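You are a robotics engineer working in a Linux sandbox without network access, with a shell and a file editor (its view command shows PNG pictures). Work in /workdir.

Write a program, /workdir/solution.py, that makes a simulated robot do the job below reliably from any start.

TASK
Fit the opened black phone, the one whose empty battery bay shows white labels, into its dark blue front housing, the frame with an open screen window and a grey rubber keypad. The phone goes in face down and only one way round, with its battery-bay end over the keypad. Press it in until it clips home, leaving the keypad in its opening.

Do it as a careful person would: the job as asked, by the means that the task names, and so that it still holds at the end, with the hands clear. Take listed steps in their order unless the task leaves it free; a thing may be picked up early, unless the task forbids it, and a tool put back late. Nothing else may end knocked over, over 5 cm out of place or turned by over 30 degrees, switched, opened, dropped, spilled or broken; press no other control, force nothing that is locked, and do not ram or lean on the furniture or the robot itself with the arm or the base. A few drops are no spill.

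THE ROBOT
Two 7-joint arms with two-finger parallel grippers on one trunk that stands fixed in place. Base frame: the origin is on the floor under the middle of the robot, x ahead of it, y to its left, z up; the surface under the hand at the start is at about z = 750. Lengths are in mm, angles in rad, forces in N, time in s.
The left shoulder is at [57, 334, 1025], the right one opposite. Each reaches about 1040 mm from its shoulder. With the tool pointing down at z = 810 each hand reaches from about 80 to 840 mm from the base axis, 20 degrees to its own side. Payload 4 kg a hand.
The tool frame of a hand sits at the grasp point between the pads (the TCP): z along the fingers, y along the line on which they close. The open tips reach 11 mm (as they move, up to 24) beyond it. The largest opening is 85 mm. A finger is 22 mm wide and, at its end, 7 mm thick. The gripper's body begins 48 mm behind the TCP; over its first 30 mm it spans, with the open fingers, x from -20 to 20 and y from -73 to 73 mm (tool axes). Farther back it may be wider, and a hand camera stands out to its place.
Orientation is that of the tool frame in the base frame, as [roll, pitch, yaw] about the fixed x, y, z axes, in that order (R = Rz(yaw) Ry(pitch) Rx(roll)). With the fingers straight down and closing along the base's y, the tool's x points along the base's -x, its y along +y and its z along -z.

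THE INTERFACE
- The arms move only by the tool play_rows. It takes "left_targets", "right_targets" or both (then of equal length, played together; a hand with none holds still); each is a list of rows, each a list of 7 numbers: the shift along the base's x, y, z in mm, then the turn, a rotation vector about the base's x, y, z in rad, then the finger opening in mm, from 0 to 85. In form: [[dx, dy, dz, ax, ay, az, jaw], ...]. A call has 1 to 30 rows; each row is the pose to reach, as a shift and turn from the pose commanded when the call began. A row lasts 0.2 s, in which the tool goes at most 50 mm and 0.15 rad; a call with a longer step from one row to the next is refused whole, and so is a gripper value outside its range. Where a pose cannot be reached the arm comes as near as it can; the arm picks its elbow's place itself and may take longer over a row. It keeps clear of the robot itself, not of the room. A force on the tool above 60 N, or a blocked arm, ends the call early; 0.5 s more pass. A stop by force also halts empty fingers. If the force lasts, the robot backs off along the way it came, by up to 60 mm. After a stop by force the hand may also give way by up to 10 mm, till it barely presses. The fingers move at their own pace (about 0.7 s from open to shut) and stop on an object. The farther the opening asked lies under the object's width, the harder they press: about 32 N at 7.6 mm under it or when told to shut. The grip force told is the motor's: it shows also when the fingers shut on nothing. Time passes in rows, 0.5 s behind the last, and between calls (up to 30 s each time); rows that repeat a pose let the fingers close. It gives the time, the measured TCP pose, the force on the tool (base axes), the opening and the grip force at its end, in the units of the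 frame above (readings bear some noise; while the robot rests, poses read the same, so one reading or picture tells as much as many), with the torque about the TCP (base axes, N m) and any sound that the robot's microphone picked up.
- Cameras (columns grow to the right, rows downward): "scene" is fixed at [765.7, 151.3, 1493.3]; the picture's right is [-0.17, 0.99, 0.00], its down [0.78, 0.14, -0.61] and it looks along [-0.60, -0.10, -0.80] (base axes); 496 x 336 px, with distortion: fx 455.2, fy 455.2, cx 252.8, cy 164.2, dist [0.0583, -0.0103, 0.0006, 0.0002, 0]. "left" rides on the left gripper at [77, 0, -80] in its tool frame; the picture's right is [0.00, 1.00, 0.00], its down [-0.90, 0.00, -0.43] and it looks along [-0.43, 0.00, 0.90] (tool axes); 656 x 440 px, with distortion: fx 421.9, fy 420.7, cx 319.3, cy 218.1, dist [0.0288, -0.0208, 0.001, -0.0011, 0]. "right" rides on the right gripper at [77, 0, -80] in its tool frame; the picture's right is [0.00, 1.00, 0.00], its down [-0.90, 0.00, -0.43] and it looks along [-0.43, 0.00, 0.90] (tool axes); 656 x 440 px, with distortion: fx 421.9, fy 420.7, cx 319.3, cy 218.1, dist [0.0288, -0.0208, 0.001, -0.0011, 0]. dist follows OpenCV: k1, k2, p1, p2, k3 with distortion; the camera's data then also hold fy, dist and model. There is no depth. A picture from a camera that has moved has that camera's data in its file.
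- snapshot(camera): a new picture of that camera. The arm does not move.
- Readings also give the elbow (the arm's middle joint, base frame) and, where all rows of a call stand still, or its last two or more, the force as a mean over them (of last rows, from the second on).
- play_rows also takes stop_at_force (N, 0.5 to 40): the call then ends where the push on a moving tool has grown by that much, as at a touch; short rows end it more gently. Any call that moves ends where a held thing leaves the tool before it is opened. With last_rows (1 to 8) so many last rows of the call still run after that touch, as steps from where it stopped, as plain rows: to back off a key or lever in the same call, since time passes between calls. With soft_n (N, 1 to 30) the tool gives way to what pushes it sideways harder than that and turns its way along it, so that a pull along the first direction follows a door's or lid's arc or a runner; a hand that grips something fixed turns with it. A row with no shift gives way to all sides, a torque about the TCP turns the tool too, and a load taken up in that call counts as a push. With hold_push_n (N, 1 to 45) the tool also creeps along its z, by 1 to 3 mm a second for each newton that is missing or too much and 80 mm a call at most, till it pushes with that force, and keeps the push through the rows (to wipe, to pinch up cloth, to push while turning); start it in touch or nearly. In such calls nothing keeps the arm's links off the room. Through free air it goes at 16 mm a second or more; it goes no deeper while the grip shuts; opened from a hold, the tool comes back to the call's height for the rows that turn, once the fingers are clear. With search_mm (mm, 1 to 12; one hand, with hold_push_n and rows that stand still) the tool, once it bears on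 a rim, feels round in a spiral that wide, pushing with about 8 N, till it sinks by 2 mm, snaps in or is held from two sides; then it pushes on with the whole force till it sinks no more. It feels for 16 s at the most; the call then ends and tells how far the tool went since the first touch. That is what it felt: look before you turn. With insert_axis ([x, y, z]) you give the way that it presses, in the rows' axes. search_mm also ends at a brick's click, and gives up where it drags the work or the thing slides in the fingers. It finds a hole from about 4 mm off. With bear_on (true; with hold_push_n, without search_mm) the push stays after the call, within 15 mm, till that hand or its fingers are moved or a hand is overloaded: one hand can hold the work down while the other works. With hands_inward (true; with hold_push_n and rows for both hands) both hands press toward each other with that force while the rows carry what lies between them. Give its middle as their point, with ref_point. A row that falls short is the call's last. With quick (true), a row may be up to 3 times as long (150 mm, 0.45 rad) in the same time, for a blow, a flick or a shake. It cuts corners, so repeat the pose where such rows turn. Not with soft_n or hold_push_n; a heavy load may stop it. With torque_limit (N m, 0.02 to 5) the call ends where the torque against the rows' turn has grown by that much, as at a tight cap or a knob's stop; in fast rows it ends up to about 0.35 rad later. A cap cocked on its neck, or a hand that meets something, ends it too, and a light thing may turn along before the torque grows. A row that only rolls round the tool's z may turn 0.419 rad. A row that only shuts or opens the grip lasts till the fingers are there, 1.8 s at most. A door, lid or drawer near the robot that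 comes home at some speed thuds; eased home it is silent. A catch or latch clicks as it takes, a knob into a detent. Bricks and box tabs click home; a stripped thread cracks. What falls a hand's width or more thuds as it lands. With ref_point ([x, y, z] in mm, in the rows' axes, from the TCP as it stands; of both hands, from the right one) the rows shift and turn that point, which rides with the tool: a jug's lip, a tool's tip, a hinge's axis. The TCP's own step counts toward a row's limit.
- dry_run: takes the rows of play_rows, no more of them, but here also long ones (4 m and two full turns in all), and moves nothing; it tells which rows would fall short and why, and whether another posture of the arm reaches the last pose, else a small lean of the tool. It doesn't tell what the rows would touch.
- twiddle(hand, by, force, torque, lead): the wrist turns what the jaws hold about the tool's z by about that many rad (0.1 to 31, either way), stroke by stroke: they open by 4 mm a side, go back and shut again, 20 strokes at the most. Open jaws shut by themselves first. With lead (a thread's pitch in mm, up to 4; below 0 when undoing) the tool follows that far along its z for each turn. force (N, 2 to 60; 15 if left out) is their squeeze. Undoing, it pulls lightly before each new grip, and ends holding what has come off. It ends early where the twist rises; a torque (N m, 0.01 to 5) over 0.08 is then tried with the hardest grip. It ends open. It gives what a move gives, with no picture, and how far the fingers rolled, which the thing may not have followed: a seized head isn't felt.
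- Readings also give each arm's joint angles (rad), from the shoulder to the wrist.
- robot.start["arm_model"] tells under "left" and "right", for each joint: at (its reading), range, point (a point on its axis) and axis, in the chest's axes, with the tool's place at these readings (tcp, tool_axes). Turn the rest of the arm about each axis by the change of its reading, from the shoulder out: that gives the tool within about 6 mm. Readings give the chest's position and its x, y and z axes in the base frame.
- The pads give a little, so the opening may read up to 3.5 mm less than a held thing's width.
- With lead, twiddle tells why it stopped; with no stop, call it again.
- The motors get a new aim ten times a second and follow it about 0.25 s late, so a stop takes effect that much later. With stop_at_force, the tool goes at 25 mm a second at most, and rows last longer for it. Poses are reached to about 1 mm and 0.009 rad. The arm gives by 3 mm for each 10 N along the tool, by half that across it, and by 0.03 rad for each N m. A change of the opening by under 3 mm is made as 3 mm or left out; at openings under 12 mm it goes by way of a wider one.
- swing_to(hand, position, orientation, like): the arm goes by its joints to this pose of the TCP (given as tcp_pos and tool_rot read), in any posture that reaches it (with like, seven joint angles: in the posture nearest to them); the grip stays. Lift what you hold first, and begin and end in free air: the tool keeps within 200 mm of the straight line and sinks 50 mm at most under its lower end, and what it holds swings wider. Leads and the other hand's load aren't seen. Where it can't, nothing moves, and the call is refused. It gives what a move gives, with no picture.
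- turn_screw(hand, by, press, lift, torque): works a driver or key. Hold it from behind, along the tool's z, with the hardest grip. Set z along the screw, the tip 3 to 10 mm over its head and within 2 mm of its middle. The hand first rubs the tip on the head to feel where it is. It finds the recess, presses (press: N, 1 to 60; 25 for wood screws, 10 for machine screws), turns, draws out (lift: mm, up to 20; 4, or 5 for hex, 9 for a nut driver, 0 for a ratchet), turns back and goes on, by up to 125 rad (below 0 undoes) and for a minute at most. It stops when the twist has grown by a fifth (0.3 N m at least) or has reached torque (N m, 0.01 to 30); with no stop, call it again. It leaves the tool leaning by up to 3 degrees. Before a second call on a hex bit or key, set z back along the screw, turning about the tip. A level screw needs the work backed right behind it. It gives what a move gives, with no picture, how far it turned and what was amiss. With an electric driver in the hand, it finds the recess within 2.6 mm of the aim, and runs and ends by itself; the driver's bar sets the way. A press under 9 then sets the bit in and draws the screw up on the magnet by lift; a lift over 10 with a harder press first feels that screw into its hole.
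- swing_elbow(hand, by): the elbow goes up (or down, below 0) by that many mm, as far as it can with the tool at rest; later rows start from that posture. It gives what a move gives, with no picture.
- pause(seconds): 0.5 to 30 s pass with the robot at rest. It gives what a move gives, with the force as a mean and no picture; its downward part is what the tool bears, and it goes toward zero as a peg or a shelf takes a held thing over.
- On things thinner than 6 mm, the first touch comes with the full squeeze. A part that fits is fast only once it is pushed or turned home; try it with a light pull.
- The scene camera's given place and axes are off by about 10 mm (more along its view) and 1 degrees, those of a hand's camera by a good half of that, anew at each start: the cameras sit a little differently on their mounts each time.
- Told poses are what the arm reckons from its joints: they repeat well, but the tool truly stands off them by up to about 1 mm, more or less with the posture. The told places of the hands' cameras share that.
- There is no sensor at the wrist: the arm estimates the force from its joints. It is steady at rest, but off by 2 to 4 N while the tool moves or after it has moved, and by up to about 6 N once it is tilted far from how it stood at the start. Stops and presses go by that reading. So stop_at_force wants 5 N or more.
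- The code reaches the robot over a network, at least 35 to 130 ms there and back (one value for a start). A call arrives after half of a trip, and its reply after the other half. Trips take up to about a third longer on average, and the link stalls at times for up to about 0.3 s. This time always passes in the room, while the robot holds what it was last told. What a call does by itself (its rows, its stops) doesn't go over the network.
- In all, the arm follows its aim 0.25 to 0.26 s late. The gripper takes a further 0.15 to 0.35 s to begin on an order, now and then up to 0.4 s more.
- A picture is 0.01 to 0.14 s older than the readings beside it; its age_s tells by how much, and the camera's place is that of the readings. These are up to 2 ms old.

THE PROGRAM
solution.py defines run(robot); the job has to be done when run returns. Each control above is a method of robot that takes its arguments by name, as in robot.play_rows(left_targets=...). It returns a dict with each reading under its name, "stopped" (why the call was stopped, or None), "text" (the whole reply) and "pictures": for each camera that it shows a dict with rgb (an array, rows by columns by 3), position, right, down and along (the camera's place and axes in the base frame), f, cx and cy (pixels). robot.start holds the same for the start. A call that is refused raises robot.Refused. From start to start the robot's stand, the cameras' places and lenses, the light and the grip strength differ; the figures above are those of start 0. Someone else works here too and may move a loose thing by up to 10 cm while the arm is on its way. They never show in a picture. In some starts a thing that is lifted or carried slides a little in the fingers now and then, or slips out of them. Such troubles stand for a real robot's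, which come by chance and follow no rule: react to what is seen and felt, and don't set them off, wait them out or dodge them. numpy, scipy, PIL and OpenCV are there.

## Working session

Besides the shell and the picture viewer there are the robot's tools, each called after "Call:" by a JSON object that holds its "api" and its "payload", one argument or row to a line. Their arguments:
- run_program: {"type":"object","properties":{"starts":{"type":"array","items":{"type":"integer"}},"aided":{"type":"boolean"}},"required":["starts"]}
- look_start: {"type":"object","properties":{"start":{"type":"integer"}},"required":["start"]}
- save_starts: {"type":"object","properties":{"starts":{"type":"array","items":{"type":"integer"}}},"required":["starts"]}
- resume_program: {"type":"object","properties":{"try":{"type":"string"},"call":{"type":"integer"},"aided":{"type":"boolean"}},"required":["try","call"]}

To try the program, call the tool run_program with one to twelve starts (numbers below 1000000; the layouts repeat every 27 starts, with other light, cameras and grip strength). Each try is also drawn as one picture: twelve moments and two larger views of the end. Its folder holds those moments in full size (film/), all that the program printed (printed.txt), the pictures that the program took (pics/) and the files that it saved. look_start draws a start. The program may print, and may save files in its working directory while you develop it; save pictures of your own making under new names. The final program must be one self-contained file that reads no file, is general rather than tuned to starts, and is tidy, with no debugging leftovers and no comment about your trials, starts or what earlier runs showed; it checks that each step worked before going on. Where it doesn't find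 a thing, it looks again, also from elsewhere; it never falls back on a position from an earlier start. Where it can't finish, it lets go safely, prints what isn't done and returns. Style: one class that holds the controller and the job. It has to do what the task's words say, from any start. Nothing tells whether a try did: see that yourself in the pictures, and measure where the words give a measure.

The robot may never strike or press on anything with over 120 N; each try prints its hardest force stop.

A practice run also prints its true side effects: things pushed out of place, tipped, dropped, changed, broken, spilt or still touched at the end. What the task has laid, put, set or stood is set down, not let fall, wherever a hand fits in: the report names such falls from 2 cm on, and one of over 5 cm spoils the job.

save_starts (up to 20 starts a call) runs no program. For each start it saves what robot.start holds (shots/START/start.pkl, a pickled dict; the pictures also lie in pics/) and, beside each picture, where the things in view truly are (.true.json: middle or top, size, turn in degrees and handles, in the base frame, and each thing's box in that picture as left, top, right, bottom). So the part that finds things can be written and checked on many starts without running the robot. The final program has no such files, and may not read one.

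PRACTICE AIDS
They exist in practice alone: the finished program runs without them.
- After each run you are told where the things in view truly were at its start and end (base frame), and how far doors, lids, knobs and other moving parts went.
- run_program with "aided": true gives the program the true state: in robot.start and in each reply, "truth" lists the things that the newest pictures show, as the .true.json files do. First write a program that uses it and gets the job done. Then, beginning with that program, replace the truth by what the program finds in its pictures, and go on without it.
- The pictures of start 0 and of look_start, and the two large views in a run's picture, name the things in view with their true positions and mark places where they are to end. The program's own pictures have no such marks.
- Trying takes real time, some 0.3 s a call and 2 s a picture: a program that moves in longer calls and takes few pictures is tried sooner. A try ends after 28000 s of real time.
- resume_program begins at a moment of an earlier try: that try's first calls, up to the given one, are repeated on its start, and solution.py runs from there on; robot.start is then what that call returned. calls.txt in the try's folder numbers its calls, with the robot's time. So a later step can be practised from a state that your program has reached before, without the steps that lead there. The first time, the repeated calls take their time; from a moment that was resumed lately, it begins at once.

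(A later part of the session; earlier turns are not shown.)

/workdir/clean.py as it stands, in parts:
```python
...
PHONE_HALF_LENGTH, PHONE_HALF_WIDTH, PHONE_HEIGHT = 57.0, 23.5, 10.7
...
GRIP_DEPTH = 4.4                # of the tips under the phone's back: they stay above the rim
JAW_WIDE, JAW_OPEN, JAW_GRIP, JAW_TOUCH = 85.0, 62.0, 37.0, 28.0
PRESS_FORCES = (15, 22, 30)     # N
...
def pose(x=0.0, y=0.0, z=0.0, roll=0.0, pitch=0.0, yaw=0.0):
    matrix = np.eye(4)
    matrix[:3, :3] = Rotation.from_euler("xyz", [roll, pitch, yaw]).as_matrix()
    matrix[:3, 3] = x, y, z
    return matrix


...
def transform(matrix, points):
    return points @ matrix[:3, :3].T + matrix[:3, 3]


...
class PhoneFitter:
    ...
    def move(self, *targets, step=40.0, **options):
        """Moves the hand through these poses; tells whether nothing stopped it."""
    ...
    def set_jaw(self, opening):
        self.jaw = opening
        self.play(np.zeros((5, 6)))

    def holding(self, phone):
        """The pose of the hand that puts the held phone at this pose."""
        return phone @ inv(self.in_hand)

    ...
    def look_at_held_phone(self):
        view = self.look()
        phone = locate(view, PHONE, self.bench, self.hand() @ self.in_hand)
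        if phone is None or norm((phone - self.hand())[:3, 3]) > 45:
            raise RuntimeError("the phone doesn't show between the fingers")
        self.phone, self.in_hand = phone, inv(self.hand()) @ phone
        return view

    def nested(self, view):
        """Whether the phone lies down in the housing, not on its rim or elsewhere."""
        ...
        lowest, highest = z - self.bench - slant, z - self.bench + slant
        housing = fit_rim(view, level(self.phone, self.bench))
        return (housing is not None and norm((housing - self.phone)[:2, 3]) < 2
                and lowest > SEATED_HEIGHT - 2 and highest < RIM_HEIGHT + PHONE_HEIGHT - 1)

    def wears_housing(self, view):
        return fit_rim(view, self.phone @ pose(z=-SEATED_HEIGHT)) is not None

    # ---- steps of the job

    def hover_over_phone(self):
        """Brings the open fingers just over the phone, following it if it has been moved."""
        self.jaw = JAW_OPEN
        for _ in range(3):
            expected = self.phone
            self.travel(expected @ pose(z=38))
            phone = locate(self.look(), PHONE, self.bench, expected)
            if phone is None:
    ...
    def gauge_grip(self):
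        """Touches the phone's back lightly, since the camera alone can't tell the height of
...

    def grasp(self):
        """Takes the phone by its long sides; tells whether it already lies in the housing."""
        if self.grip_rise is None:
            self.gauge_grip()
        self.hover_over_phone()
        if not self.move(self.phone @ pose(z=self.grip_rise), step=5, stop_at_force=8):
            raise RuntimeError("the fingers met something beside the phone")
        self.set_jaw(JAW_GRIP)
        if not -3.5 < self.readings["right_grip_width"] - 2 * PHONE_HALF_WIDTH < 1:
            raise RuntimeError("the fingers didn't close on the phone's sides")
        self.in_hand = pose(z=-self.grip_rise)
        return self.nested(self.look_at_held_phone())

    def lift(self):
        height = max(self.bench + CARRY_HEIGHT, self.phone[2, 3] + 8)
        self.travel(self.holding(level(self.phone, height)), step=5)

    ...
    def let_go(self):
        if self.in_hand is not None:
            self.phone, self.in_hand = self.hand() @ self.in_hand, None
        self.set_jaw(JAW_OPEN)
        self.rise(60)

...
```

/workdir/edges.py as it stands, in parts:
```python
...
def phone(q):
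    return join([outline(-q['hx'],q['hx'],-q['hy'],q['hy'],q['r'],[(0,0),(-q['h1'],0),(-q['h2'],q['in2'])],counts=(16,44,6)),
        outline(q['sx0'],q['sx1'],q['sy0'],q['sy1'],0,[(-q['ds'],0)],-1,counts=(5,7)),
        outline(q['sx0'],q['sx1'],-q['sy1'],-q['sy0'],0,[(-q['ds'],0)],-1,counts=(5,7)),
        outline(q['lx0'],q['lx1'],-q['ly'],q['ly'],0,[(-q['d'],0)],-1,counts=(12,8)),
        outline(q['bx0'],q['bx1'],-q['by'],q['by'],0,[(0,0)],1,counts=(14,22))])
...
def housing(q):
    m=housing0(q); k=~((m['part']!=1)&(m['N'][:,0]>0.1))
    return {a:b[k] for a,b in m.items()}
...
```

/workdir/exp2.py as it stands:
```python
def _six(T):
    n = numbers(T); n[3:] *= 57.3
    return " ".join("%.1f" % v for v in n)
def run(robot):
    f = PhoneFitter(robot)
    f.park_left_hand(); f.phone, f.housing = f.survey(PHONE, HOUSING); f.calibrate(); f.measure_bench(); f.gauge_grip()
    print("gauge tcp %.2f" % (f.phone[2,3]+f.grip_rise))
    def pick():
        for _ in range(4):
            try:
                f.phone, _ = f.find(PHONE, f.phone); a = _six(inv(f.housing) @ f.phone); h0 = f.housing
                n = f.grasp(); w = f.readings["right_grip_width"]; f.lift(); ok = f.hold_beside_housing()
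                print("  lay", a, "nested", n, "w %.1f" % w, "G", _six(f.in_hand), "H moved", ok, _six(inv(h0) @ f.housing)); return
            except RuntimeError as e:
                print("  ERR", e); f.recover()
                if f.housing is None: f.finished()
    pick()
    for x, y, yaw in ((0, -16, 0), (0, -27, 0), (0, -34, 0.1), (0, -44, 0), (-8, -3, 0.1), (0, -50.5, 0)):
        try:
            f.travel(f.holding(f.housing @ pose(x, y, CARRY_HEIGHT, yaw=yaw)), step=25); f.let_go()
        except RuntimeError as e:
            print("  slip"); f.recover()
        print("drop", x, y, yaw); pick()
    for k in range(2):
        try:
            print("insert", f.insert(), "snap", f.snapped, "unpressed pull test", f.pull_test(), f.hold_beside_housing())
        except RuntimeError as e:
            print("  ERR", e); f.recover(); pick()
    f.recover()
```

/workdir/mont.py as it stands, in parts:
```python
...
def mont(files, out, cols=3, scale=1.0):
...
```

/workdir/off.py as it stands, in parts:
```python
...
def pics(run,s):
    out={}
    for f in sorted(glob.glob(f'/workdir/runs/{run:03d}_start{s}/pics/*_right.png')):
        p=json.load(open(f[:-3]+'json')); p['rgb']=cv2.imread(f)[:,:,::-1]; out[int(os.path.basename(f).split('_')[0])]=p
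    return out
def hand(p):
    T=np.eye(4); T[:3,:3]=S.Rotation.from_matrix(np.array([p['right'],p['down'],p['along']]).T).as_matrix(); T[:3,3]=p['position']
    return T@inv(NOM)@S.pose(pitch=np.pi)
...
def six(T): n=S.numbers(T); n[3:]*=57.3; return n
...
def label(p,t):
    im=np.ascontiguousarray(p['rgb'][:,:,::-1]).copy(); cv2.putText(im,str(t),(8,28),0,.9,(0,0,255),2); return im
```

Call:
{"api": "run_program", "payload": {
  "starts": [103,106,108]
}}

```text
start 103: the program ran to its end; ended at 196 s after 185 calls; force stops 0; side effects: none; picture: runs/016_start103/film.png
truly, at the start (base frame, mm): phone front housing middle [410.0, 90.0, 754.0], turned 90.0 degrees; hot air station plug middle [510.0, 300.0, 783.0], turned 90.0 degrees; cream socket adaptor middle [739.0, 183.0, 841.0], turned 80.0 degrees; hot air handpiece middle [584.0, -238.0, 795.0], turned -180.0 degrees; grey phone battery middle [545.0, 150.0, 753.0], turned 172.0 degrees; red screwdriver middle [536.0, -88.0, 756.0], turned 98.0 degrees; yellow screwdriver middle [513.0, -78.0, 756.0], turned 87.0 degrees; steel power unit middle [730.0, 262.0, 786.0], turned 107.0 degrees; blue phone battery middle [605.0, 125.0, 753.0], turned -160.0 degrees; hot air station middle [545.0, -316.0, 817.0], turned -90.0 degrees; hot air heat knob middle [469.0, -302.0, 808.0], turned to -0.0 degrees (shut -120.0, open 120.0); hot air cradle middle [593.0, -238.0, 780.0], turned 90.0 degrees; board brush middle [625.0, -70.0, 758.0], turned 94.0 degrees; charging hub plug middle [510.0, 397.0, 783.0], turned 90.0 degrees; hot air station flex middle [513.0, 68.0, 757.0]; opened keypad phone middle [410.0, -50.0, 756.0], turned 90.0 degrees
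truly, at the end (base frame, mm): phone front housing middle [408.0, 95.0, 754.0], turned 91.0 degrees; opened keypad phone middle [410.0, -49.0, 756.0], turned 90.0 degrees; yellow screwdriver middle [513.0, -78.0, 756.0], turned 87.0 degrees; red screwdriver middle [536.0, -88.0, 756.0], turned 98.0 degrees; rubber keypad middle [439.0, 95.0, 751.0], turned 91.0 degrees; hot air station flex middle [513.0, 68.0, 757.0]; parts tray middle [550.0, 45.0, 759.0], turned 92.0 degrees; board brush middle [625.0, -70.0, 758.0], turned 94.0 degrees; grey phone battery middle [545.0, 150.0, 753.0], turned 172.0 degrees; hot air handpiece middle [584.0, -238.0, 795.0], turned -180.0 degrees; hot air cradle middle [593.0, -238.0, 780.0], turned 90.0 degrees; blue phone battery middle [605.0, 125.0, 753.0], turned -160.0 degrees; black phone charger middle [510.0, 494.0, 792.0], turned 90.0 degrees; charging hub plug middle [510.0, 397.0, 783.0], turned 90.0 degrees; board shield middle [695.0, -80.0, 752.0], turned 93.0 degrees; hot air station plug middle [510.0, 300.0, 783.0], turned 90.0 degrees
truly, parts that move: hot air heat knob turns from -120 (shut) to 120 (open) degrees: -0 at the start, -0 to -0 on the way, -0 at the end
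gauge tcp 777.63
  lay -0.4 -139.8 10.8 -1.1 0.0 -0.0 nested False w 46.8 G -0.3 -0.2 -17.3 0.1 0.0 -0.3 H moved True 0.1 -0.3 0.0 0.0 0.0 0.0
drop 0 -16 0
  lay -0.2 -13.4 16.3 -9.3 -0.4 0.8 nested False w 46.8 G -0.8 -0.5 -16.4 1.0 -0.2 0.4 H moved True -0.6 0.3 0.0 0.0 0.0 0.3
drop 0 -27 0
  lay -0.7 -30.5 16.9 16.9 0.0 -0.1 nested False w 46.8 G 0.4 -0.7 -17.3 -0.1 0.1 -0.2 H moved True -0.1 -0.2 0.0 0.0 0.0 -0.0
drop 0 -34 0.1
  lay 2.0 -38.7 15.1 11.2 -0.7 2.8 nested False w 46.3 G 0.0 -0.1 -17.1 -0.5 0.1 0.2 H moved True -0.0 0.4 0.0 0.0 0.0 -0.1
drop 0 -44 0
  lay -0.7 -43.1 14.6 9.8 0.1 -0.7 nested False w 46.8 G -0.4 -0.5 -16.7 -0.2 -0.2 -0.3 H moved True 0.2 1.4 0.0 0.0 0.0 -0.3
drop -8 -3 0.1
  lay -8.0 -1.7 17.6 0.0 -0.0 6.2 nested False w 46.3 G 0.2 -0.3 -17.2 -0.1 0.1 0.1 H moved True 0.1 -0.6 0.0 0.0 0.0 0.2
drop 0 -50.5 0
  lay -0.3 -48.1 10.7 -1.1 -0.1 -0.2 nested False w 46.8 G -0.2 -0.1 -18.3 -0.5 -0.0 0.5 H moved True -0.8 1.2 0.0 0.0 0.0 0.9
insert True snap False unpressed pull test False True
insert True snap False unpressed pull test False True

start 106: the program crashed; ended at 114 s after 105 calls; force stops 0; side effects: none; picture: runs/016_start106/film.png
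truly, at the start (base frame, mm): phone front housing middle [410.0, 90.0, 754.0], turned 90.0 degrees; hot air handpiece middle [584.0, -238.0, 795.0], turned -180.0 degrees; hot air station middle [545.0, -316.0, 817.0], turned -90.0 degrees; hot air heat knob middle [469.0, -302.0, 808.0], turned to -0.0 degrees (shut -120.0, open 120.0); red screwdriver middle [536.0, -88.0, 756.0], turned 98.0 degrees; yellow screwdriver middle [513.0, -78.0, 756.0], turned 87.0 degrees; hot air cradle middle [593.0, -238.0, 780.0], turned 90.0 degrees; hot air switch middle [474.0, -345.0, 807.0], turned to 12.0 degrees (shut 12.0, open -12.0); board brush middle [625.0, -70.0, 758.0], turned 94.0 degrees; hot air station plug middle [510.0, 300.0, 783.0], turned 90.0 degrees; opened keypad phone middle [410.0, -50.0, 756.0], turned 90.0 degrees; loudspeaker module middle [705.0, -155.0, 752.0], turned 140.0 degrees; cracked phone shell middle [702.0, -115.0, 753.0], turned 91.0 degrees; board shield middle [695.0, -80.0, 752.0], turned 93.0 degrees; grey phone battery middle [545.0, 150.0, 753.0], turned 172.0 degrees; parts tray middle [550.0, 45.0, 759.0], turned 92.0 degrees
truly, at the end (base frame, mm): phone front housing middle [410.0, 91.0, 755.0], turned 90.0 degrees; hot air heat knob middle [469.0, -302.0, 808.0], turned to -0.0 degrees (shut -120.0, open 120.0); hot air switch middle [474.0, -345.0, 807.0], turned to 12.0 degrees (shut 12.0, open -12.0); black phone charger middle [510.0, 494.0, 792.0], turned 90.0 degrees; charging hub plug middle [510.0, 397.0, 783.0], turned 90.0 degrees; hot air station middle [545.0, -316.0, 817.0], turned -90.0 degrees; hot air station plug middle [510.0, 300.0, 783.0], turned 90.0 degrees; opened keypad phone middle [410.0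, -49.0, 756.0], turned 90.0 degrees; hot air handpiece middle [584.0, -238.0, 795.0], turned -180.0 degrees; yellow screwdriver middle [513.0, -78.0, 756.0], turned 87.0 degrees; red screwdriver middle [536.0, -88.0, 756.0], turned 98.0 degrees; hot air cradle middle [593.0, -238.0, 780.0], turned 90.0 degrees; board brush middle [625.0, -70.0, 758.0], turned 94.0 degrees; alcohol dispenser middle [700.0, 550.0, 784.0], turned 90.0 degrees; rubber keypad middle [441.0, 89.0, 753.0], turned 90.0 degrees; hot air station flex middle [513.0, 68.0, 757.0]
truly, parts that move: hot air heat knob turns from -120 (shut) to 120 (open) degrees: -0 at the start, -0 to -0 on the way, -0 at the end; hot air switch turns from 12 (shut) to -12 (open) degrees: 12 at the start, 12 to 12 on the way, 12 at the end
gauge tcp 777.13
  lay 0.7 -139.6 10.7 -1.3 -0.1 0.0 nested False w 46.7 G -0.4 1.2 -20.1 -0.0 -0.1 0.1 H moved True 0.1 -0.2 0.0 0.0 0.0 -0.1
drop 0 -16 0
  ERR the phone slipped out of the fingers
  ERR the housing is no longer where it was seen
Traceback (most recent call last):
  File "solution.py", line 729, in pick
    n = f.grasp(); w = f.readings["right_grip_width"]; f.lift(); ok = f.hold_beside_housing()
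                                                                      ~~~~~~~~~~~~~~~~~~~~~^^
  File "solution.py", line 604, in hold_beside_housing
    raise RuntimeError("the housing is no longer where it was seen")
RuntimeError: the housing is no longer where it was seen

During handling of the above exception, another exception occurred:

Traceback (most recent call last):
  File "solution.py", line 740, in run
    print("drop", x, y, yaw); pick()
                              ~~~~^^
  File "solution.py", line 733, in pick
    if f.housing is None: f.finished()
                          ~~~~~~~~~~^^
  File "solution.py", line 673, in finished
    self.housing = level(self.find(HOUSING, *self.survey(HOUSING))[0], self.bench)
                                             ~~~~~~~~~~~^^^^^^^^^
  File "solution.py", line 480, in survey
    raise LookupError(f"the {' and the '.join(missing)} could not be found")
LookupError: the housing with its keypad could not be found

start 108: the program ran to its end; ended at 186 s after 185 calls; force stops 0; side effects: none; picture: runs/016_start108/film.png
truly, at the start (base frame, mm): phone front housing middle [410.0, 140.0, 754.0], turned 90.0 degrees; hot air station middle [545.0, -266.0, 817.0], turned -90.0 degrees; hot air heat knob middle [469.0, -252.0, 808.0], turned to -0.0 degrees (shut -120.0, open 120.0); hot air handpiece middle [584.0, -188.0, 795.0], turned -180.0 degrees; hot air station plug middle [510.0, 350.0, 783.0], turned 90.0 degrees; hot air switch middle [474.0, -295.0, 807.0], turned to 12.0 degrees (shut 12.0, open -12.0); charging hub plug middle [510.0, 447.0, 783.0], turned 90.0 degrees; hot air cradle middle [593.0, -188.0, 780.0], turned 90.0 degrees; red screwdriver middle [536.0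, -38.0, 756.0], turned 98.0 degrees; yellow screwdriver middle [513.0, -28.0, 756.0], turned 87.0 degrees; black phone charger middle [510.0, 544.0, 792.0], turned 90.0 degrees; board brush middle [625.0, -20.0, 758.0], turned 94.0 degrees; opened keypad phone middle [410.0, 0.0, 756.0], turned 90.0 degrees; loudspeaker module middle [705.0, -105.0, 752.0], turned 140.0 degrees; grey phone battery middle [545.0, 200.0, 753.0], turned 172.0 degrees; cracked phone shell middle [702.0, -65.0, 753.0], turned 91.0 degrees
truly, at the end (base frame, mm): phone front housing middle [407.0, 146.0, 754.0], turned 90.0 degrees; opened keypad phone middle [410.0, 1.0, 756.0], turned 90.0 degrees; yellow screwdriver middle [513.0, -28.0, 756.0], turned 87.0 degrees; red screwdriver middle [536.0, -38.0, 756.0], turned 98.0 degrees; rubber keypad middle [438.0, 145.0, 751.0], turned 90.0 degrees; hot air station flex middle [513.0, 118.0, 757.0]; parts tray middle [550.0, 95.0, 759.0], turned 92.0 degrees; board brush middle [625.0, -20.0, 758.0], turned 94.0 degrees; grey phone battery middle [545.0, 200.0, 753.0], turned 172.0 degrees; hot air handpiece middle [584.0, -188.0, 795.0], turned -180.0 degrees; hot air cradle middle [593.0, -188.0, 780.0], turned 90.0 degrees; blue phone battery middle [605.0, 175.0, 753.0], turned -160.0 degrees; charging hub plug middle [510.0, 447.0, 783.0], turned 90.0 degrees; hot air station plug middle [510.0, 350.0, 783.0], turned 90.0 degrees; black phone charger middle [510.0, 544.0, 792.0], turned 90.0 degrees; board shield middle [695.0, -30.0, 752.0], turned 93.0 degrees
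truly, parts that move: hot air heat knob turns from -120 (shut) to 120 (open) degrees: -0 at the start, -0 to -0 on the way, -0 at the end; hot air switch turns from 12 (shut) to -12 (open) degrees: 12 at the start, 12 to 12 on the way, 12 at the end
gauge tcp 777.24
  lay -0.4 -140.0 10.3 -1.3 -0.1 -0.3 nested False w 46.4 G -0.3 0.6 -18.2 0.6 -0.2 -0.1 H moved True 0.0 -0.3 0.0 0.0 0.0 -0.2
drop 0 -16 0
  lay -0.0 -14.0 15.8 -8.8 -0.1 0.1 nested False w 46.4 G 0.4 0.5 -17.5 -0.1 -0.1 -0.1 H moved True 0.2 0.9 0.0 0.0 0.0 0.1
drop 0 -27 0
  lay 0.1 -33.0 15.8 14.6 -0.1 0.4 nested False w 46.4 G 0.4 0.7 -19.1 0.3 -0.3 -0.1 H moved True -0.2 -0.1 0.0 0.0 0.0 -0.0
drop 0 -34 0.1
  lay 1.0 -35.0 15.9 13.2 -0.4 2.7 nested False w 46.4 G -0.1 0.4 -18.3 0.1 0.1 -0.2 H moved True -0.4 -0.7 0.0 0.0 0.0 1.1
drop 0 -44 0
  lay -0.4 -44.6 14.0 9.8 -0.2 0.0 nested False w 46.4 G 0.2 0.7 -19.3 -0.2 -0.4 -0.1 H moved True 0.3 0.8 0.0 0.0 0.0 -0.0
drop -8 -3 0.1
  lay -8.0 -2.6 17.3 -0.9 -0.2 5.3 nested False w 46.4 G -0.1 0.7 -18.8 0.6 0.0 -0.0 H moved True -0.2 -0.3 0.0 0.0 0.0 -0.1
drop 0 -50.5 0
  lay 0.8 -47.3 10.2 -1.1 -0.2 -0.8 nested False w 46.4 G 0.1 0.7 -19.2 -0.7 0.2 0.0 H moved True -0.4 2.3 0.0 0.0 0.0 -0.8
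insert True snap False unpressed pull test False True
insert True snap False unpressed pull test False True
```

```bash
cd /workdir; python - <<'E'
from off import *
P=pics(16,106); ks=list(P); print(ks)
for k in ks[9:]: print(k,six(hand(P[k])))
E
cat mont.py
```

```text
[0, 6, 10, 13, 17, 20, 24, 27, 31, 34, 45, 49, 53, 58, 65, 68, 73, 81, 85, 90, 94, 106, 110, 113, 117, 120, 124]
34 [410.48 -47.19 795.61  -1.27  -0.14  -0.33]
45 [411.28 -47.81 821.58  -0.24   0.01  -0.28]
49 [411.26 -47.5  795.67  -1.    -0.34  -0.31]
53 [411.32 -47.45 777.25  -1.19   0.12  -0.31]
58 [410.56  24.3  790.86   0.46  -0.11  -0.32]
65 [411.66  74.61 821.36  -0.03   0.1   -0.41]
68 [410.29  84.78 801.21  -9.29  -0.21  -0.39]
73 [410.82  81.04 781.55  -9.78  -0.38  -0.38]
81 [411.07  25.94 821.37  -0.28  -0.13  -0.42]
85 [411.33  35.37 796.7   -1.14  -0.07  -2.65]
90 [411.56  34.73 777.53  -1.03  -0.08  -2.72]
94 [411.01  25.02 790.81   0.48  -0.08  -0.77]
106 [ 369.56   20.25 1019.96   -0.39   -0.12   -0.23]
110 [370.41 120.08 969.31   0.22  -0.08  -0.17]
113 [370.92 -99.89 969.52  -0.22  -0.09   0.38]
117 [ 470.26   20.3  1000.06    0.07   -0.04   -0.07]
120 [281.01  20.16 969.51   0.05  -0.    -0.08]
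124 [ 370.14 -220.14 1020.43    0.09   -0.1    -0.05]
import sys, cv2, numpy as np
def mont(files, out, cols=3, scale=1.0):
    ims=[cv2.imread(f) if isinstance(f,str) else f for f in files]
    h=max(i.shape[0] for i in ims); w=max(i.shape[1] for i in ims)
    rows=(len(ims)+cols-1)//cols
    M=np.zeros((rows*h,cols*w,3),np.uint8)
    for k,i in enumerate(ims):
        M[(k//cols)*h:(k//cols)*h+i.shape[0],(k%cols)*w:(k%cols)*w+i.shape[1]]=i
    if scale!=1: M=cv2.resize(M,None,fx=scale,fy=scale,interpolation=cv2.INTER_CUBIC if scale>1 else cv2.INTER_AREA)
    cv2.imwrite(out,M)
if __name__=='__main__':
    mont(sys.argv[4:],sys.argv[1],int(sys.argv[2]),float(sys.argv[3]))
```

```bash
cd /workdir; python - <<'E'
from off import *
P=pics(16,106)
mont([label(P[k],k) for k in (58,65,73,81,90,94)],'tmp/a.png',2)
E
```

```text
(no output)
```

View /workdir/tmp/a.png

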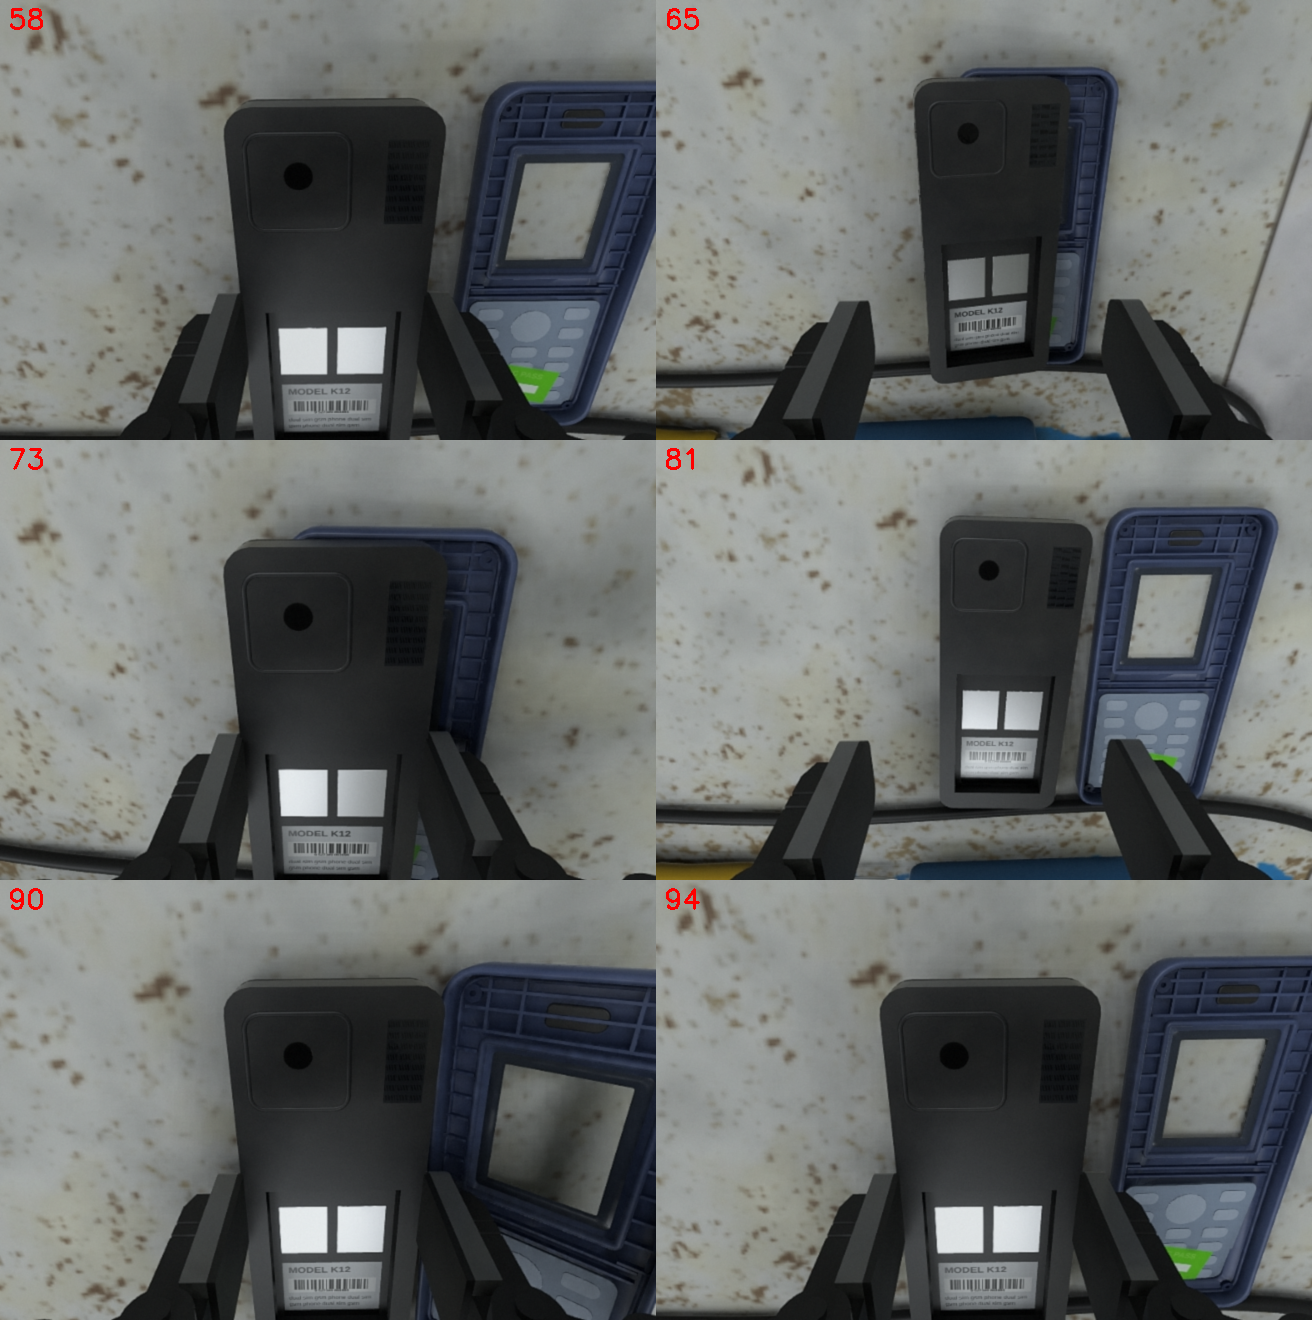

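```bash
cd /workdir; python - <<'E'
s=open('clean.py').read()
old=s[s.index("    def grasp(self):"):s.index("    def lift(self):")]
new='''    def close_on_phone(self, rise):
        if not self.move(self.phone @ pose(z=rise), step=5, stop_at_force=8):
            raise RuntimeError("the fingers met something beside the phone")
        self.set_jaw(JAW_GRIP)
        if not -3.5 < self.readings["right_grip_width"] - 2 * PHONE_HALF_WIDTH < 1:
            raise RuntimeError("the fingers didn't close on the phone's sides")
        self.in_hand = pose(z=-rise)

    def draw_clear(self):
        """Slides the phone away from the housing, holding it by its upper edges alone."""
        away = pose(y=-np.copysign(25, (inv(self.phone) @ self.housing)[1, 3]))
        self.close_on_phone(self.grip_rise + GRIP_DEPTH - EDGE_GRIP_DEPTH)
        self.move(self.holding(self.phone @ away), step=5, stop_at_force=12)
        self.let_go()
        self.hover_over_phone()
        if self.crowded():
            raise RuntimeError("the phone didn't come clear of the housing")

    def grasp(self):
        """Takes the phone by its long sides; tells whether it already lies in the housing."""
        if self.grip_rise is None:
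            self.gauge_grip()
        self.hover_over_phone()
        if self.crowded():
            self.draw_clear()
        self.close_on_phone(self.grip_rise)
        return self.nested(self.look_at_held_phone())

'''
s=s.replace(old,new)
old='''    # ---- steps of the job
'''
new='''    def crowded(self):
        """Whether the phone lies on the bench so near the housing that a fingertip would press
        on the rim, which tips the housing up and unseats the keypad."""
        tips = transform(inv(self.housing) @ self.phone, np.array([(0, -27, 0), (0, 27, 0)]))
        return (self.phone[2, 3] < self.bench + PHONE_HEIGHT + 1.5
                and (abs(tips[:, :2]) < (75, 37)).all(1).any())

    # ---- steps of the job
'''
s=s.replace(old,new)
s=s.replace('''JAW_WIDE, JAW_OPEN''','''EDGE_GRIP_DEPTH = 2.2           # the same for a phone that lies on the bench beside the rim
JAW_WIDE, JAW_OPEN''',1)
open('clean.py','w').write(s)
E
python - <<'E'
s=open('/workdir/exp2.py').read()
s=s.replace("((0, -16, 0), (0, -27, 0), (0, -34, 0.1), (0, -44, 0), (-8, -3, 0.1), (0, -50.5, 0))","((0, -51, 0), (0, -54, 0), (0, -56, 0.04), (0, -59, 0), (0, -62, 0), (0,-65,0), (0, 55, 0), (0,-48,0))")
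s=s.replace("for k in range(2):","for k in range(0):")
s=s.replace('''    pick()
    for x''','''    dc = f.draw_clear
    def dc2():
        dc(); print("  drawn to", _six(inv(f.housing) @ f.phone))
    f.draw_clear = dc2
    pick()
    for x''')
open('/workdir/exp2.py','w').write(s)
E
cat clean.py exp2.py > solution.py; python -c "import solution"
```

```text
(no output)
```

Call:
{"api": "run_program", "payload": {
  "starts": [106,107,104]
}}

```text
start 106: the program crashed; ended at 104 s after 95 calls; force stops 0; side effects: none; picture: runs/017_start106/film.png
truly, at the start (base frame, mm): phone front housing middle [410.0, 90.0, 754.0], turned 90.0 degrees; hot air handpiece middle [584.0, -238.0, 795.0], turned -180.0 degrees; hot air station middle [545.0, -316.0, 817.0], turned -90.0 degrees; hot air heat knob middle [469.0, -302.0, 808.0], turned to -0.0 degrees (shut -120.0, open 120.0); red screwdriver middle [536.0, -88.0, 756.0], turned 98.0 degrees; yellow screwdriver middle [513.0, -78.0, 756.0], turned 87.0 degrees; hot air cradle middle [593.0, -238.0, 780.0], turned 90.0 degrees; hot air switch middle [474.0, -345.0, 807.0], turned to 12.0 degrees (shut 12.0, open -12.0); board brush middle [625.0, -70.0, 758.0], turned 94.0 degrees; hot air station plug middle [510.0, 300.0, 783.0], turned 90.0 degrees; opened keypad phone middle [410.0, -50.0, 756.0], turned 90.0 degrees; loudspeaker module middle [705.0, -155.0, 752.0], turned 140.0 degrees; cracked phone shell middle [702.0, -115.0, 753.0], turned 91.0 degrees; board shield middle [695.0, -80.0, 752.0], turned 93.0 degrees; grey phone battery middle [545.0, 150.0, 753.0], turned 172.0 degrees; parts tray middle [550.0, 45.0, 759.0], turned 92.0 degrees
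truly, at the end (base frame, mm): phone front housing middle [410.0, 94.0, 754.0], turned 89.0 degrees; opened keypad phone middle [412.0, 35.0, 756.0], turned 88.0 degrees; rubber keypad middle [441.0, 93.0, 751.0], turned 89.0 degrees; hot air station flex middle [513.0, 68.0, 757.0]; parts tray middle [550.0, 45.0, 759.0], turned 92.0 degrees; yellow screwdriver middle [513.0, -78.0, 756.0], turned 87.0 degrees; grey phone battery middle [545.0, 150.0, 753.0], turned 172.0 degrees; red screwdriver middle [536.0, -88.0, 756.0], turned 98.0 degrees; blue phone battery middle [605.0, 125.0, 753.0], turned -160.0 degrees; board brush middle [625.0, -70.0, 758.0], turned 94.0 degrees; black phone charger middle [510.0, 494.0, 792.0], turned 90.0 degrees; charging hub plug middle [510.0, 397.0, 783.0], turned 90.0 degrees; hot air station plug middle [510.0, 300.0, 783.0], turned 90.0 degrees; green flux lid middle [698.0, 28.0, 771.0], turned -100.0 degrees; flux jar middle [698.0, 28.0, 762.0], turned -100.0 degrees; board shield middle [695.0, -80.0, 752.0], turned 93.0 degrees
truly, parts that move: hot air heat knob turns from -120 (shut) to 120 (open) degrees: -0 at the start, -0 to -0 on the way, -0 at the end; hot air switch turns from 12 (shut) to -12 (open) degrees: 12 at the start, 12 to 12 on the way, 12 at the end
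gauge tcp 777.14
  lay 1.1 -139.6 10.8 -1.2 0.0 -0.0 nested False w 46.7 G 0.2 1.0 -18.7 -0.3 -0.2 0.5 H moved True 0.6 0.0 0.0 0.0 0.0 -0.1
drop 0 -51 0
  ERR the fingers didn't close on the phone's sides
  ERR the fingers didn't close on the phone's sides
  ERR the fingers didn't close on the phone's sides
  ERR the fingers didn't close on the phone's sides
Traceback (most recent call last):
ValueError: not enough values to unpack (expected 2, got 0)

During handling of the above exception, another exception occurred:

Traceback (most recent call last):
  File "solution.py", line 764, in run
    f.travel(f.holding(f.housing @ pose(x, y, CARRY_HEIGHT, yaw=yaw)), step=25); f.let_go()
             ~~~~~~~~~^^^^^^^^^^^^^^^^^^^^^^^^^^^^^^^^^^^^^^^^^^^^^^^
  File "solution.py", line 454, in holding
    return phone @ inv(self.in_hand)
                   ~~~^^^^^^^^^^^^^^
numpy.linalg.LinAlgError: 0-dimensional array given. Array must be at least two-dimensional

start 107: the program ran to its end; ended at 351 s after 326 calls; force stops 0; side effects: none; picture: runs/017_start107/film.png
truly, at the start (base frame, mm): phone front housing middle [410.0, 90.0, 754.0], turned 90.0 degrees; hot air handpiece middle [584.0, -238.0, 795.0], turned -180.0 degrees; hot air station middle [545.0, -316.0, 817.0], turned -90.0 degrees; hot air heat knob middle [469.0, -302.0, 808.0], turned to -0.0 degrees (shut -120.0, open 120.0); red screwdriver middle [536.0, -88.0, 756.0], turned 98.0 degrees; yellow screwdriver middle [513.0, -78.0, 756.0], turned 87.0 degrees; hot air cradle middle [593.0, -238.0, 780.0], turned 90.0 degrees; hot air switch middle [474.0, -345.0, 807.0], turned to 12.0 degrees (shut 12.0, open -12.0); board brush middle [625.0, -70.0, 758.0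], turned 94.0 degrees; hot air station plug middle [510.0, 300.0, 783.0], turned 90.0 degrees; opened keypad phone middle [410.0, -50.0, 756.0], turned 90.0 degrees; loudspeaker module middle [705.0, -155.0, 752.0], turned 140.0 degrees; cracked phone shell middle [702.0, -115.0, 753.0], turned 91.0 degrees; board shield middle [695.0, -80.0, 752.0], turned 93.0 degrees; charging hub plug middle [510.0, 397.0, 783.0], turned 90.0 degrees; parts tray middle [550.0, 45.0, 759.0], turned 92.0 degrees
truly, at the end (base frame, mm): phone front housing middle [408.0, 131.0, 754.0], turned 91.0 degrees; opened keypad phone middle [410.0, -50.0, 756.0], turned 90.0 degrees; yellow screwdriver middle [513.0, -78.0, 756.0], turned 87.0 degrees; red screwdriver middle [536.0, -88.0, 756.0], turned 98.0 degrees; hot air station flex middle [513.0, 68.0, 757.0]; parts tray middle [550.0, 45.0, 759.0], turned 92.0 degrees; rubber keypad middle [439.0, 131.0, 751.0], turned 93.0 degrees; board brush middle [625.0, -70.0, 758.0], turned 94.0 degrees; grey phone battery middle [545.0, 150.0, 753.0], turned 172.0 degrees; hot air handpiece middle [584.0, -238.0, 795.0], turned -180.0 degrees; hot air cradle middle [593.0, -238.0, 780.0], turned 90.0 degrees; blue phone battery middle [605.0, 125.0, 753.0], turned -160.0 degrees; black phone charger middle [510.0, 494.0, 792.0], turned 90.0 degrees; charging hub plug middle [510.0, 397.0, 783.0], turned 90.0 degrees; board shield middle [695.0, -80.0, 752.0], turned 93.0 degrees; hot air station middle [545.0, -316.0, 817.0], turned -90.0 degrees
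truly, parts that move: hot air heat knob turns from -120 (shut) to 120 (open) degrees: -0 at the start, -0 to -0 on the way, -0 at the end; hot air switch turns from 12 (shut) to -12 (open) degrees: 12 at the start, 12 to 12 on the way, 12 at the end
gauge tcp 777.51
  lay -1.3 -139.7 11.0 -1.0 -0.1 -0.0 nested False w 46.5 G -0.3 -0.6 -16.3 0.1 -0.1 -0.1 H moved True -0.6 0.1 0.0 0.0 0.0 0.1
drop 0 -51 0
  drawn to -3.0 -74.3 10.7 -1.2 -0.1 -0.4
  lay -0.8 -48.6 11.1 -1.1 -0.1 -0.3 nested False w 46.5 G -0.5 -0.8 -15.7 0.1 -0.2 0.2 H moved True -0.6 -2.3 0.0 0.0 0.0 -0.4
drop 0 -54 0
  drawn to 1.6 -76.7 11.0 -1.1 -0.2 -0.1
  lay 0.4 -50.8 11.0 -1.1 -0.1 -0.1 nested False w 46.5 G -0.1 -0.7 -16.1 -0.2 -0.2 0.0 H moved True 0.4 0.2 0.0 0.0 0.0 0.0
drop 0 -56 0.04
  ERR the fingers didn't close on the phone's sides
  drawn to 0.9 -79.1 10.7 -1.1 -0.2 2.8
  ERR the phone slipped out of the fingers
  drawn to -0.2 -86.3 10.8 -1.3 -0.2 2.6
  ERR the phone slipped out of the fingers
  lay 0.7 -86.2 10.9 -1.1 -0.1 3.2 nested False w 46.5 G 0.5 -0.7 -16.8 0.0 -0.1 0.0 H moved True -0.3 -0.1 0.0 0.0 0.0 -0.0
drop 0 -59 0
  drawn to 0.4 -80.3 10.9 -1.0 -0.1 0.0
  lay 0.2 -54.8 10.9 -0.9 -0.1 0.3 nested False w 46.5 G -0.5 -0.7 -17.2 0.3 -0.2 -0.0 H moved True -0.1 -0.1 0.0 0.0 0.0 -0.0
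drop 0 -62 0
  drawn to 0.5 -83.8 10.9 -1.4 -0.1 0.1
  lay 0.6 -58.8 11.0 -1.0 -0.1 -0.0 nested False w 46.5 G 0.8 -0.6 -16.4 0.6 -0.1 -0.0 H moved True 0.2 0.0 0.0 0.0 0.0 0.0
drop 0 -65 0
  drawn to -1.5 -82.3 11.0 -1.1 -0.2 -0.7
  lay -1.2 -57.1 10.9 -1.0 -0.1 -0.5 nested False w 46.5 G -0.5 -0.9 -16.7 0.4 -0.1 0.1 H moved True -0.1 -0.1 0.0 0.0 0.0 -0.0
  slip
drop 0 55 0
  ERR the housing is no longer where it was seen
While laying the phone down: the phone slipped out of the fingers.
  lay -3.0 -167.2 11.0 -1.0 -0.1 -1.0 nested False w 46.8 G -0.1 -0.9 -16.5 -0.3 -0.0 -0.2 H moved True -0.5 -0.3 0.0 0.0 0.0 0.1
drop 0 -48 0
  drawn to -2.4 -74.6 10.7 -1.0 -0.2 -1.2
  lay -1.1 -48.0 11.2 -1.0 -0.1 -0.7 nested False w 46.8 G -0.6 -0.6 -16.2 0.1 0.1 -0.3 H moved True 0.1 1.5 0.0 0.0 0.0 -0.4

start 104: the program ran to its end; ended at 285 s after 271 calls; force stops 0; side effects: none; picture: runs/017_start104/film.png
truly, at the start (base frame, mm): phone front housing middle [410.0, 40.0, 754.0], turned 90.0 degrees; hot air station plug middle [510.0, 250.0, 783.0], turned 90.0 degrees; hot air station middle [545.0, -366.0, 817.0], turned -90.0 degrees; charging hub plug middle [510.0, 347.0, 783.0], turned 90.0 degrees; hot air heat knob middle [469.0, -352.0, 808.0], turned to -0.0 degrees (shut -120.0, open 120.0); hot air switch middle [474.0, -395.0, 807.0], turned to 12.0 degrees (shut 12.0, open -12.0); steel power unit middle [730.0, 212.0, 786.0], turned 107.0 degrees; cream socket adaptor middle [739.0, 133.0, 841.0], turned 80.0 degrees; hot air handpiece middle [584.0, -288.0, 795.0], turned -180.0 degrees; grey phone battery middle [545.0, 100.0, 753.0], turned 172.0 degrees; black phone charger middle [510.0, 444.0, 792.0], turned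 90.0 degrees; blue phone battery middle [605.0, 75.0, 753.0], turned -160.0 degrees; hot air cradle middle [593.0, -288.0, 780.0], turned 90.0 degrees; lilac smartphone middle [775.0, 349.0, 754.0], turned 86.0 degrees; hot air station flex middle [513.0, 18.0, 757.0]; red screwdriver middle [536.0, -138.0, 756.0], turned 98.0 degrees
truly, at the end (base frame, mm): phone front housing middle [410.0, 41.0, 754.0], turned 90.0 degrees; opened keypad phone middle [410.0, -100.0, 756.0], turned 90.0 degrees; yellow screwdriver middle [513.0, -128.0, 756.0], turned 87.0 degrees; red screwdriver middle [536.0, -138.0, 756.0], turned 98.0 degrees; rubber keypad middle [441.0, 40.0, 751.0], turned 90.0 degrees; hot air station flex middle [513.0, 18.0, 757.0]; parts tray middle [550.0, -5.0, 759.0], turned 92.0 degrees; board brush middle [625.0, -120.0, 758.0], turned 94.0 degrees; grey phone battery middle [545.0, 100.0, 753.0], turned 172.0 degrees; black phone charger middle [510.0, 444.0, 792.0], turned 90.0 degrees; hot air handpiece middle [584.0, -288.0, 795.0], turned -180.0 degrees; blue phone battery middle [605.0, 75.0, 753.0], turned -160.0 degrees; charging hub plug middle [510.0, 347.0, 783.0], turned 90.0 degrees; soldering station plug middle [510.0, 541.0, 783.0], turned 90.0 degrees; hot air station middle [545.0, -366.0, 817.0], turned -90.0 degrees; green flux lid middle [698.0, -22.0, 771.0], turned -100.0 degrees
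truly, parts that move: hot air heat knob turns from -120 (shut) to 120 (open) degrees: -0 at the start, -0 to -0 on the way, -0 at the end; hot air switch turns from 12 (shut) to -12 (open) degrees: 12 at the start, 12 to 12 on the way, 12 at the end; meter stand turns from 74 (shut) to 0 (open) degrees: 0 at the start, 0 to 0 on the way, 0 at the end
gauge tcp 777.53
  lay -0.7 -140.1 11.1 -1.1 0.2 -0.1 nested False w 46.4 G -0.3 -0.6 -17.0 0.4 0.1 -0.0 H moved True -0.1 -0.2 0.0 0.0 0.0 0.1
drop 0 -51 0
  drawn to 1.2 -73.0 11.3 -1.6 0.1 -0.1
  lay 0.4 -48.1 11.1 -1.4 0.3 -0.1 nested False w 46.4 G 0.3 -0.4 -17.4 0.3 -0.2 0.0 H moved True 0.3 0.8 0.0 0.0 0.0 -0.2
drop 0 -54 0
  ERR the fingers didn't close on the phone's sides
  drawn to -0.9 -79.4 11.0 -1.3 0.1 0.8
  lay 0.2 -54.4 11.1 -1.4 0.1 0.3 nested False w 46.8 G -0.1 -0.1 -16.7 0.1 -0.1 -0.3 H moved True 0.0 0.0 0.0 0.0 0.0 0.0
drop 0 -56 0.04
  ERR the fingers didn't close on the phone's sides
  drawn to 1.3 -81.3 11.1 -1.3 0.3 3.3
  lay 0.4 -56.4 11.1 -1.2 0.3 2.8 nested False w 46.4 G -0.3 -0.4 -17.4 -0.0 -0.1 0.1 H moved True -0.1 -0.4 0.0 0.0 0.0 -0.1
drop 0 -59 0
  drawn to -0.3 -79.0 11.3 -1.2 0.1 -0.6
  lay -0.4 -53.5 11.2 -1.4 0.2 -0.4 nested False w 46.4 G -0.6 -0.3 -17.2 0.2 -0.3 0.1 H moved True 0.4 0.3 0.0 0.0 0.0 0.0
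drop 0 -62 0
  drawn to -1.0 -80.8 11.2 -1.1 0.2 -0.1
  lay -0.7 -55.6 11.2 -1.3 0.1 -0.1 nested False w 46.8 G -0.1 -0.1 -17.3 0.1 -0.0 -0.2 H moved True -0.4 -0.0 0.0 0.0 0.0 -0.0
drop 0 -65 0
  drawn to 0.5 -87.0 11.1 -1.2 0.1 0.3
  lay -0.4 -62.0 11.1 -1.2 0.1 0.3 nested False w 46.4 G -0.3 -0.4 -17.3 0.3 0.0 0.1 H moved True 0.1 -0.2 0.0 0.0 0.0 0.0
drop 0 55 0
  drawn to 0.4 83.7 11.1 -1.1 0.2 -0.6
  lay -0.6 58.7 11.2 -1.1 0.2 -0.9 nested False w 46.4 G -0.2 -0.1 -17.1 0.3 0.1 0.2 H moved True 0.1 0.0 0.0 0.0 0.0 -0.0
drop 0 -48 0
  lay -0.6 -47.7 14.6 9.0 0.3 -0.4 nested False w 46.4 G -1.0 -0.2 -17.6 0.0 -0.2 -0.0 H moved True -0.3 0.1 0.0 0.0 0.0 0.0
```

```bash
cd /workdir; python - <<'E'
from off import *
P=pics(17,107); ks=list(P)
sel=[k for k in ks if k>280]
for k in sel: print(k,six(hand(P[k]))[:3],end='; ')
E
```

```text
282 [409.16  22.53 790.97]; 288 [408.73 116.78 824.62]; 292 [408.27 120.73 804.9 ]; 296 [407.95 117.86 782.08]; 300 [409.36  20.38 789.27]; 309 [ 369.9    19.72 1019.21]; 312 [407.75 128.71 826.18]; 315 [408.52 -50.9  824.82]; 318 [408.73 -38.47 825.33]; 322 [409.   -37.57 799.89]; 326 [409.24 -38.09 777.54]; 330 [409.78  63.29 789.72]; 338 [408.64  80.17 825.56]; 341 [407.13  81.26 799.84]; 349 [407.37  56.97 800.66]; 354 [407.33  54.04 777.22]; 358 [409.16  63.56 790.5 ]; 
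```

```bash
cd /workdir; python - <<'E'
from off import *
P=pics(17,107)
mont([label(P[k],k) for k in (282,288,296,300,312,315)],'tmp/a.png',3,0.75)
E
```

```text
(no output)
```

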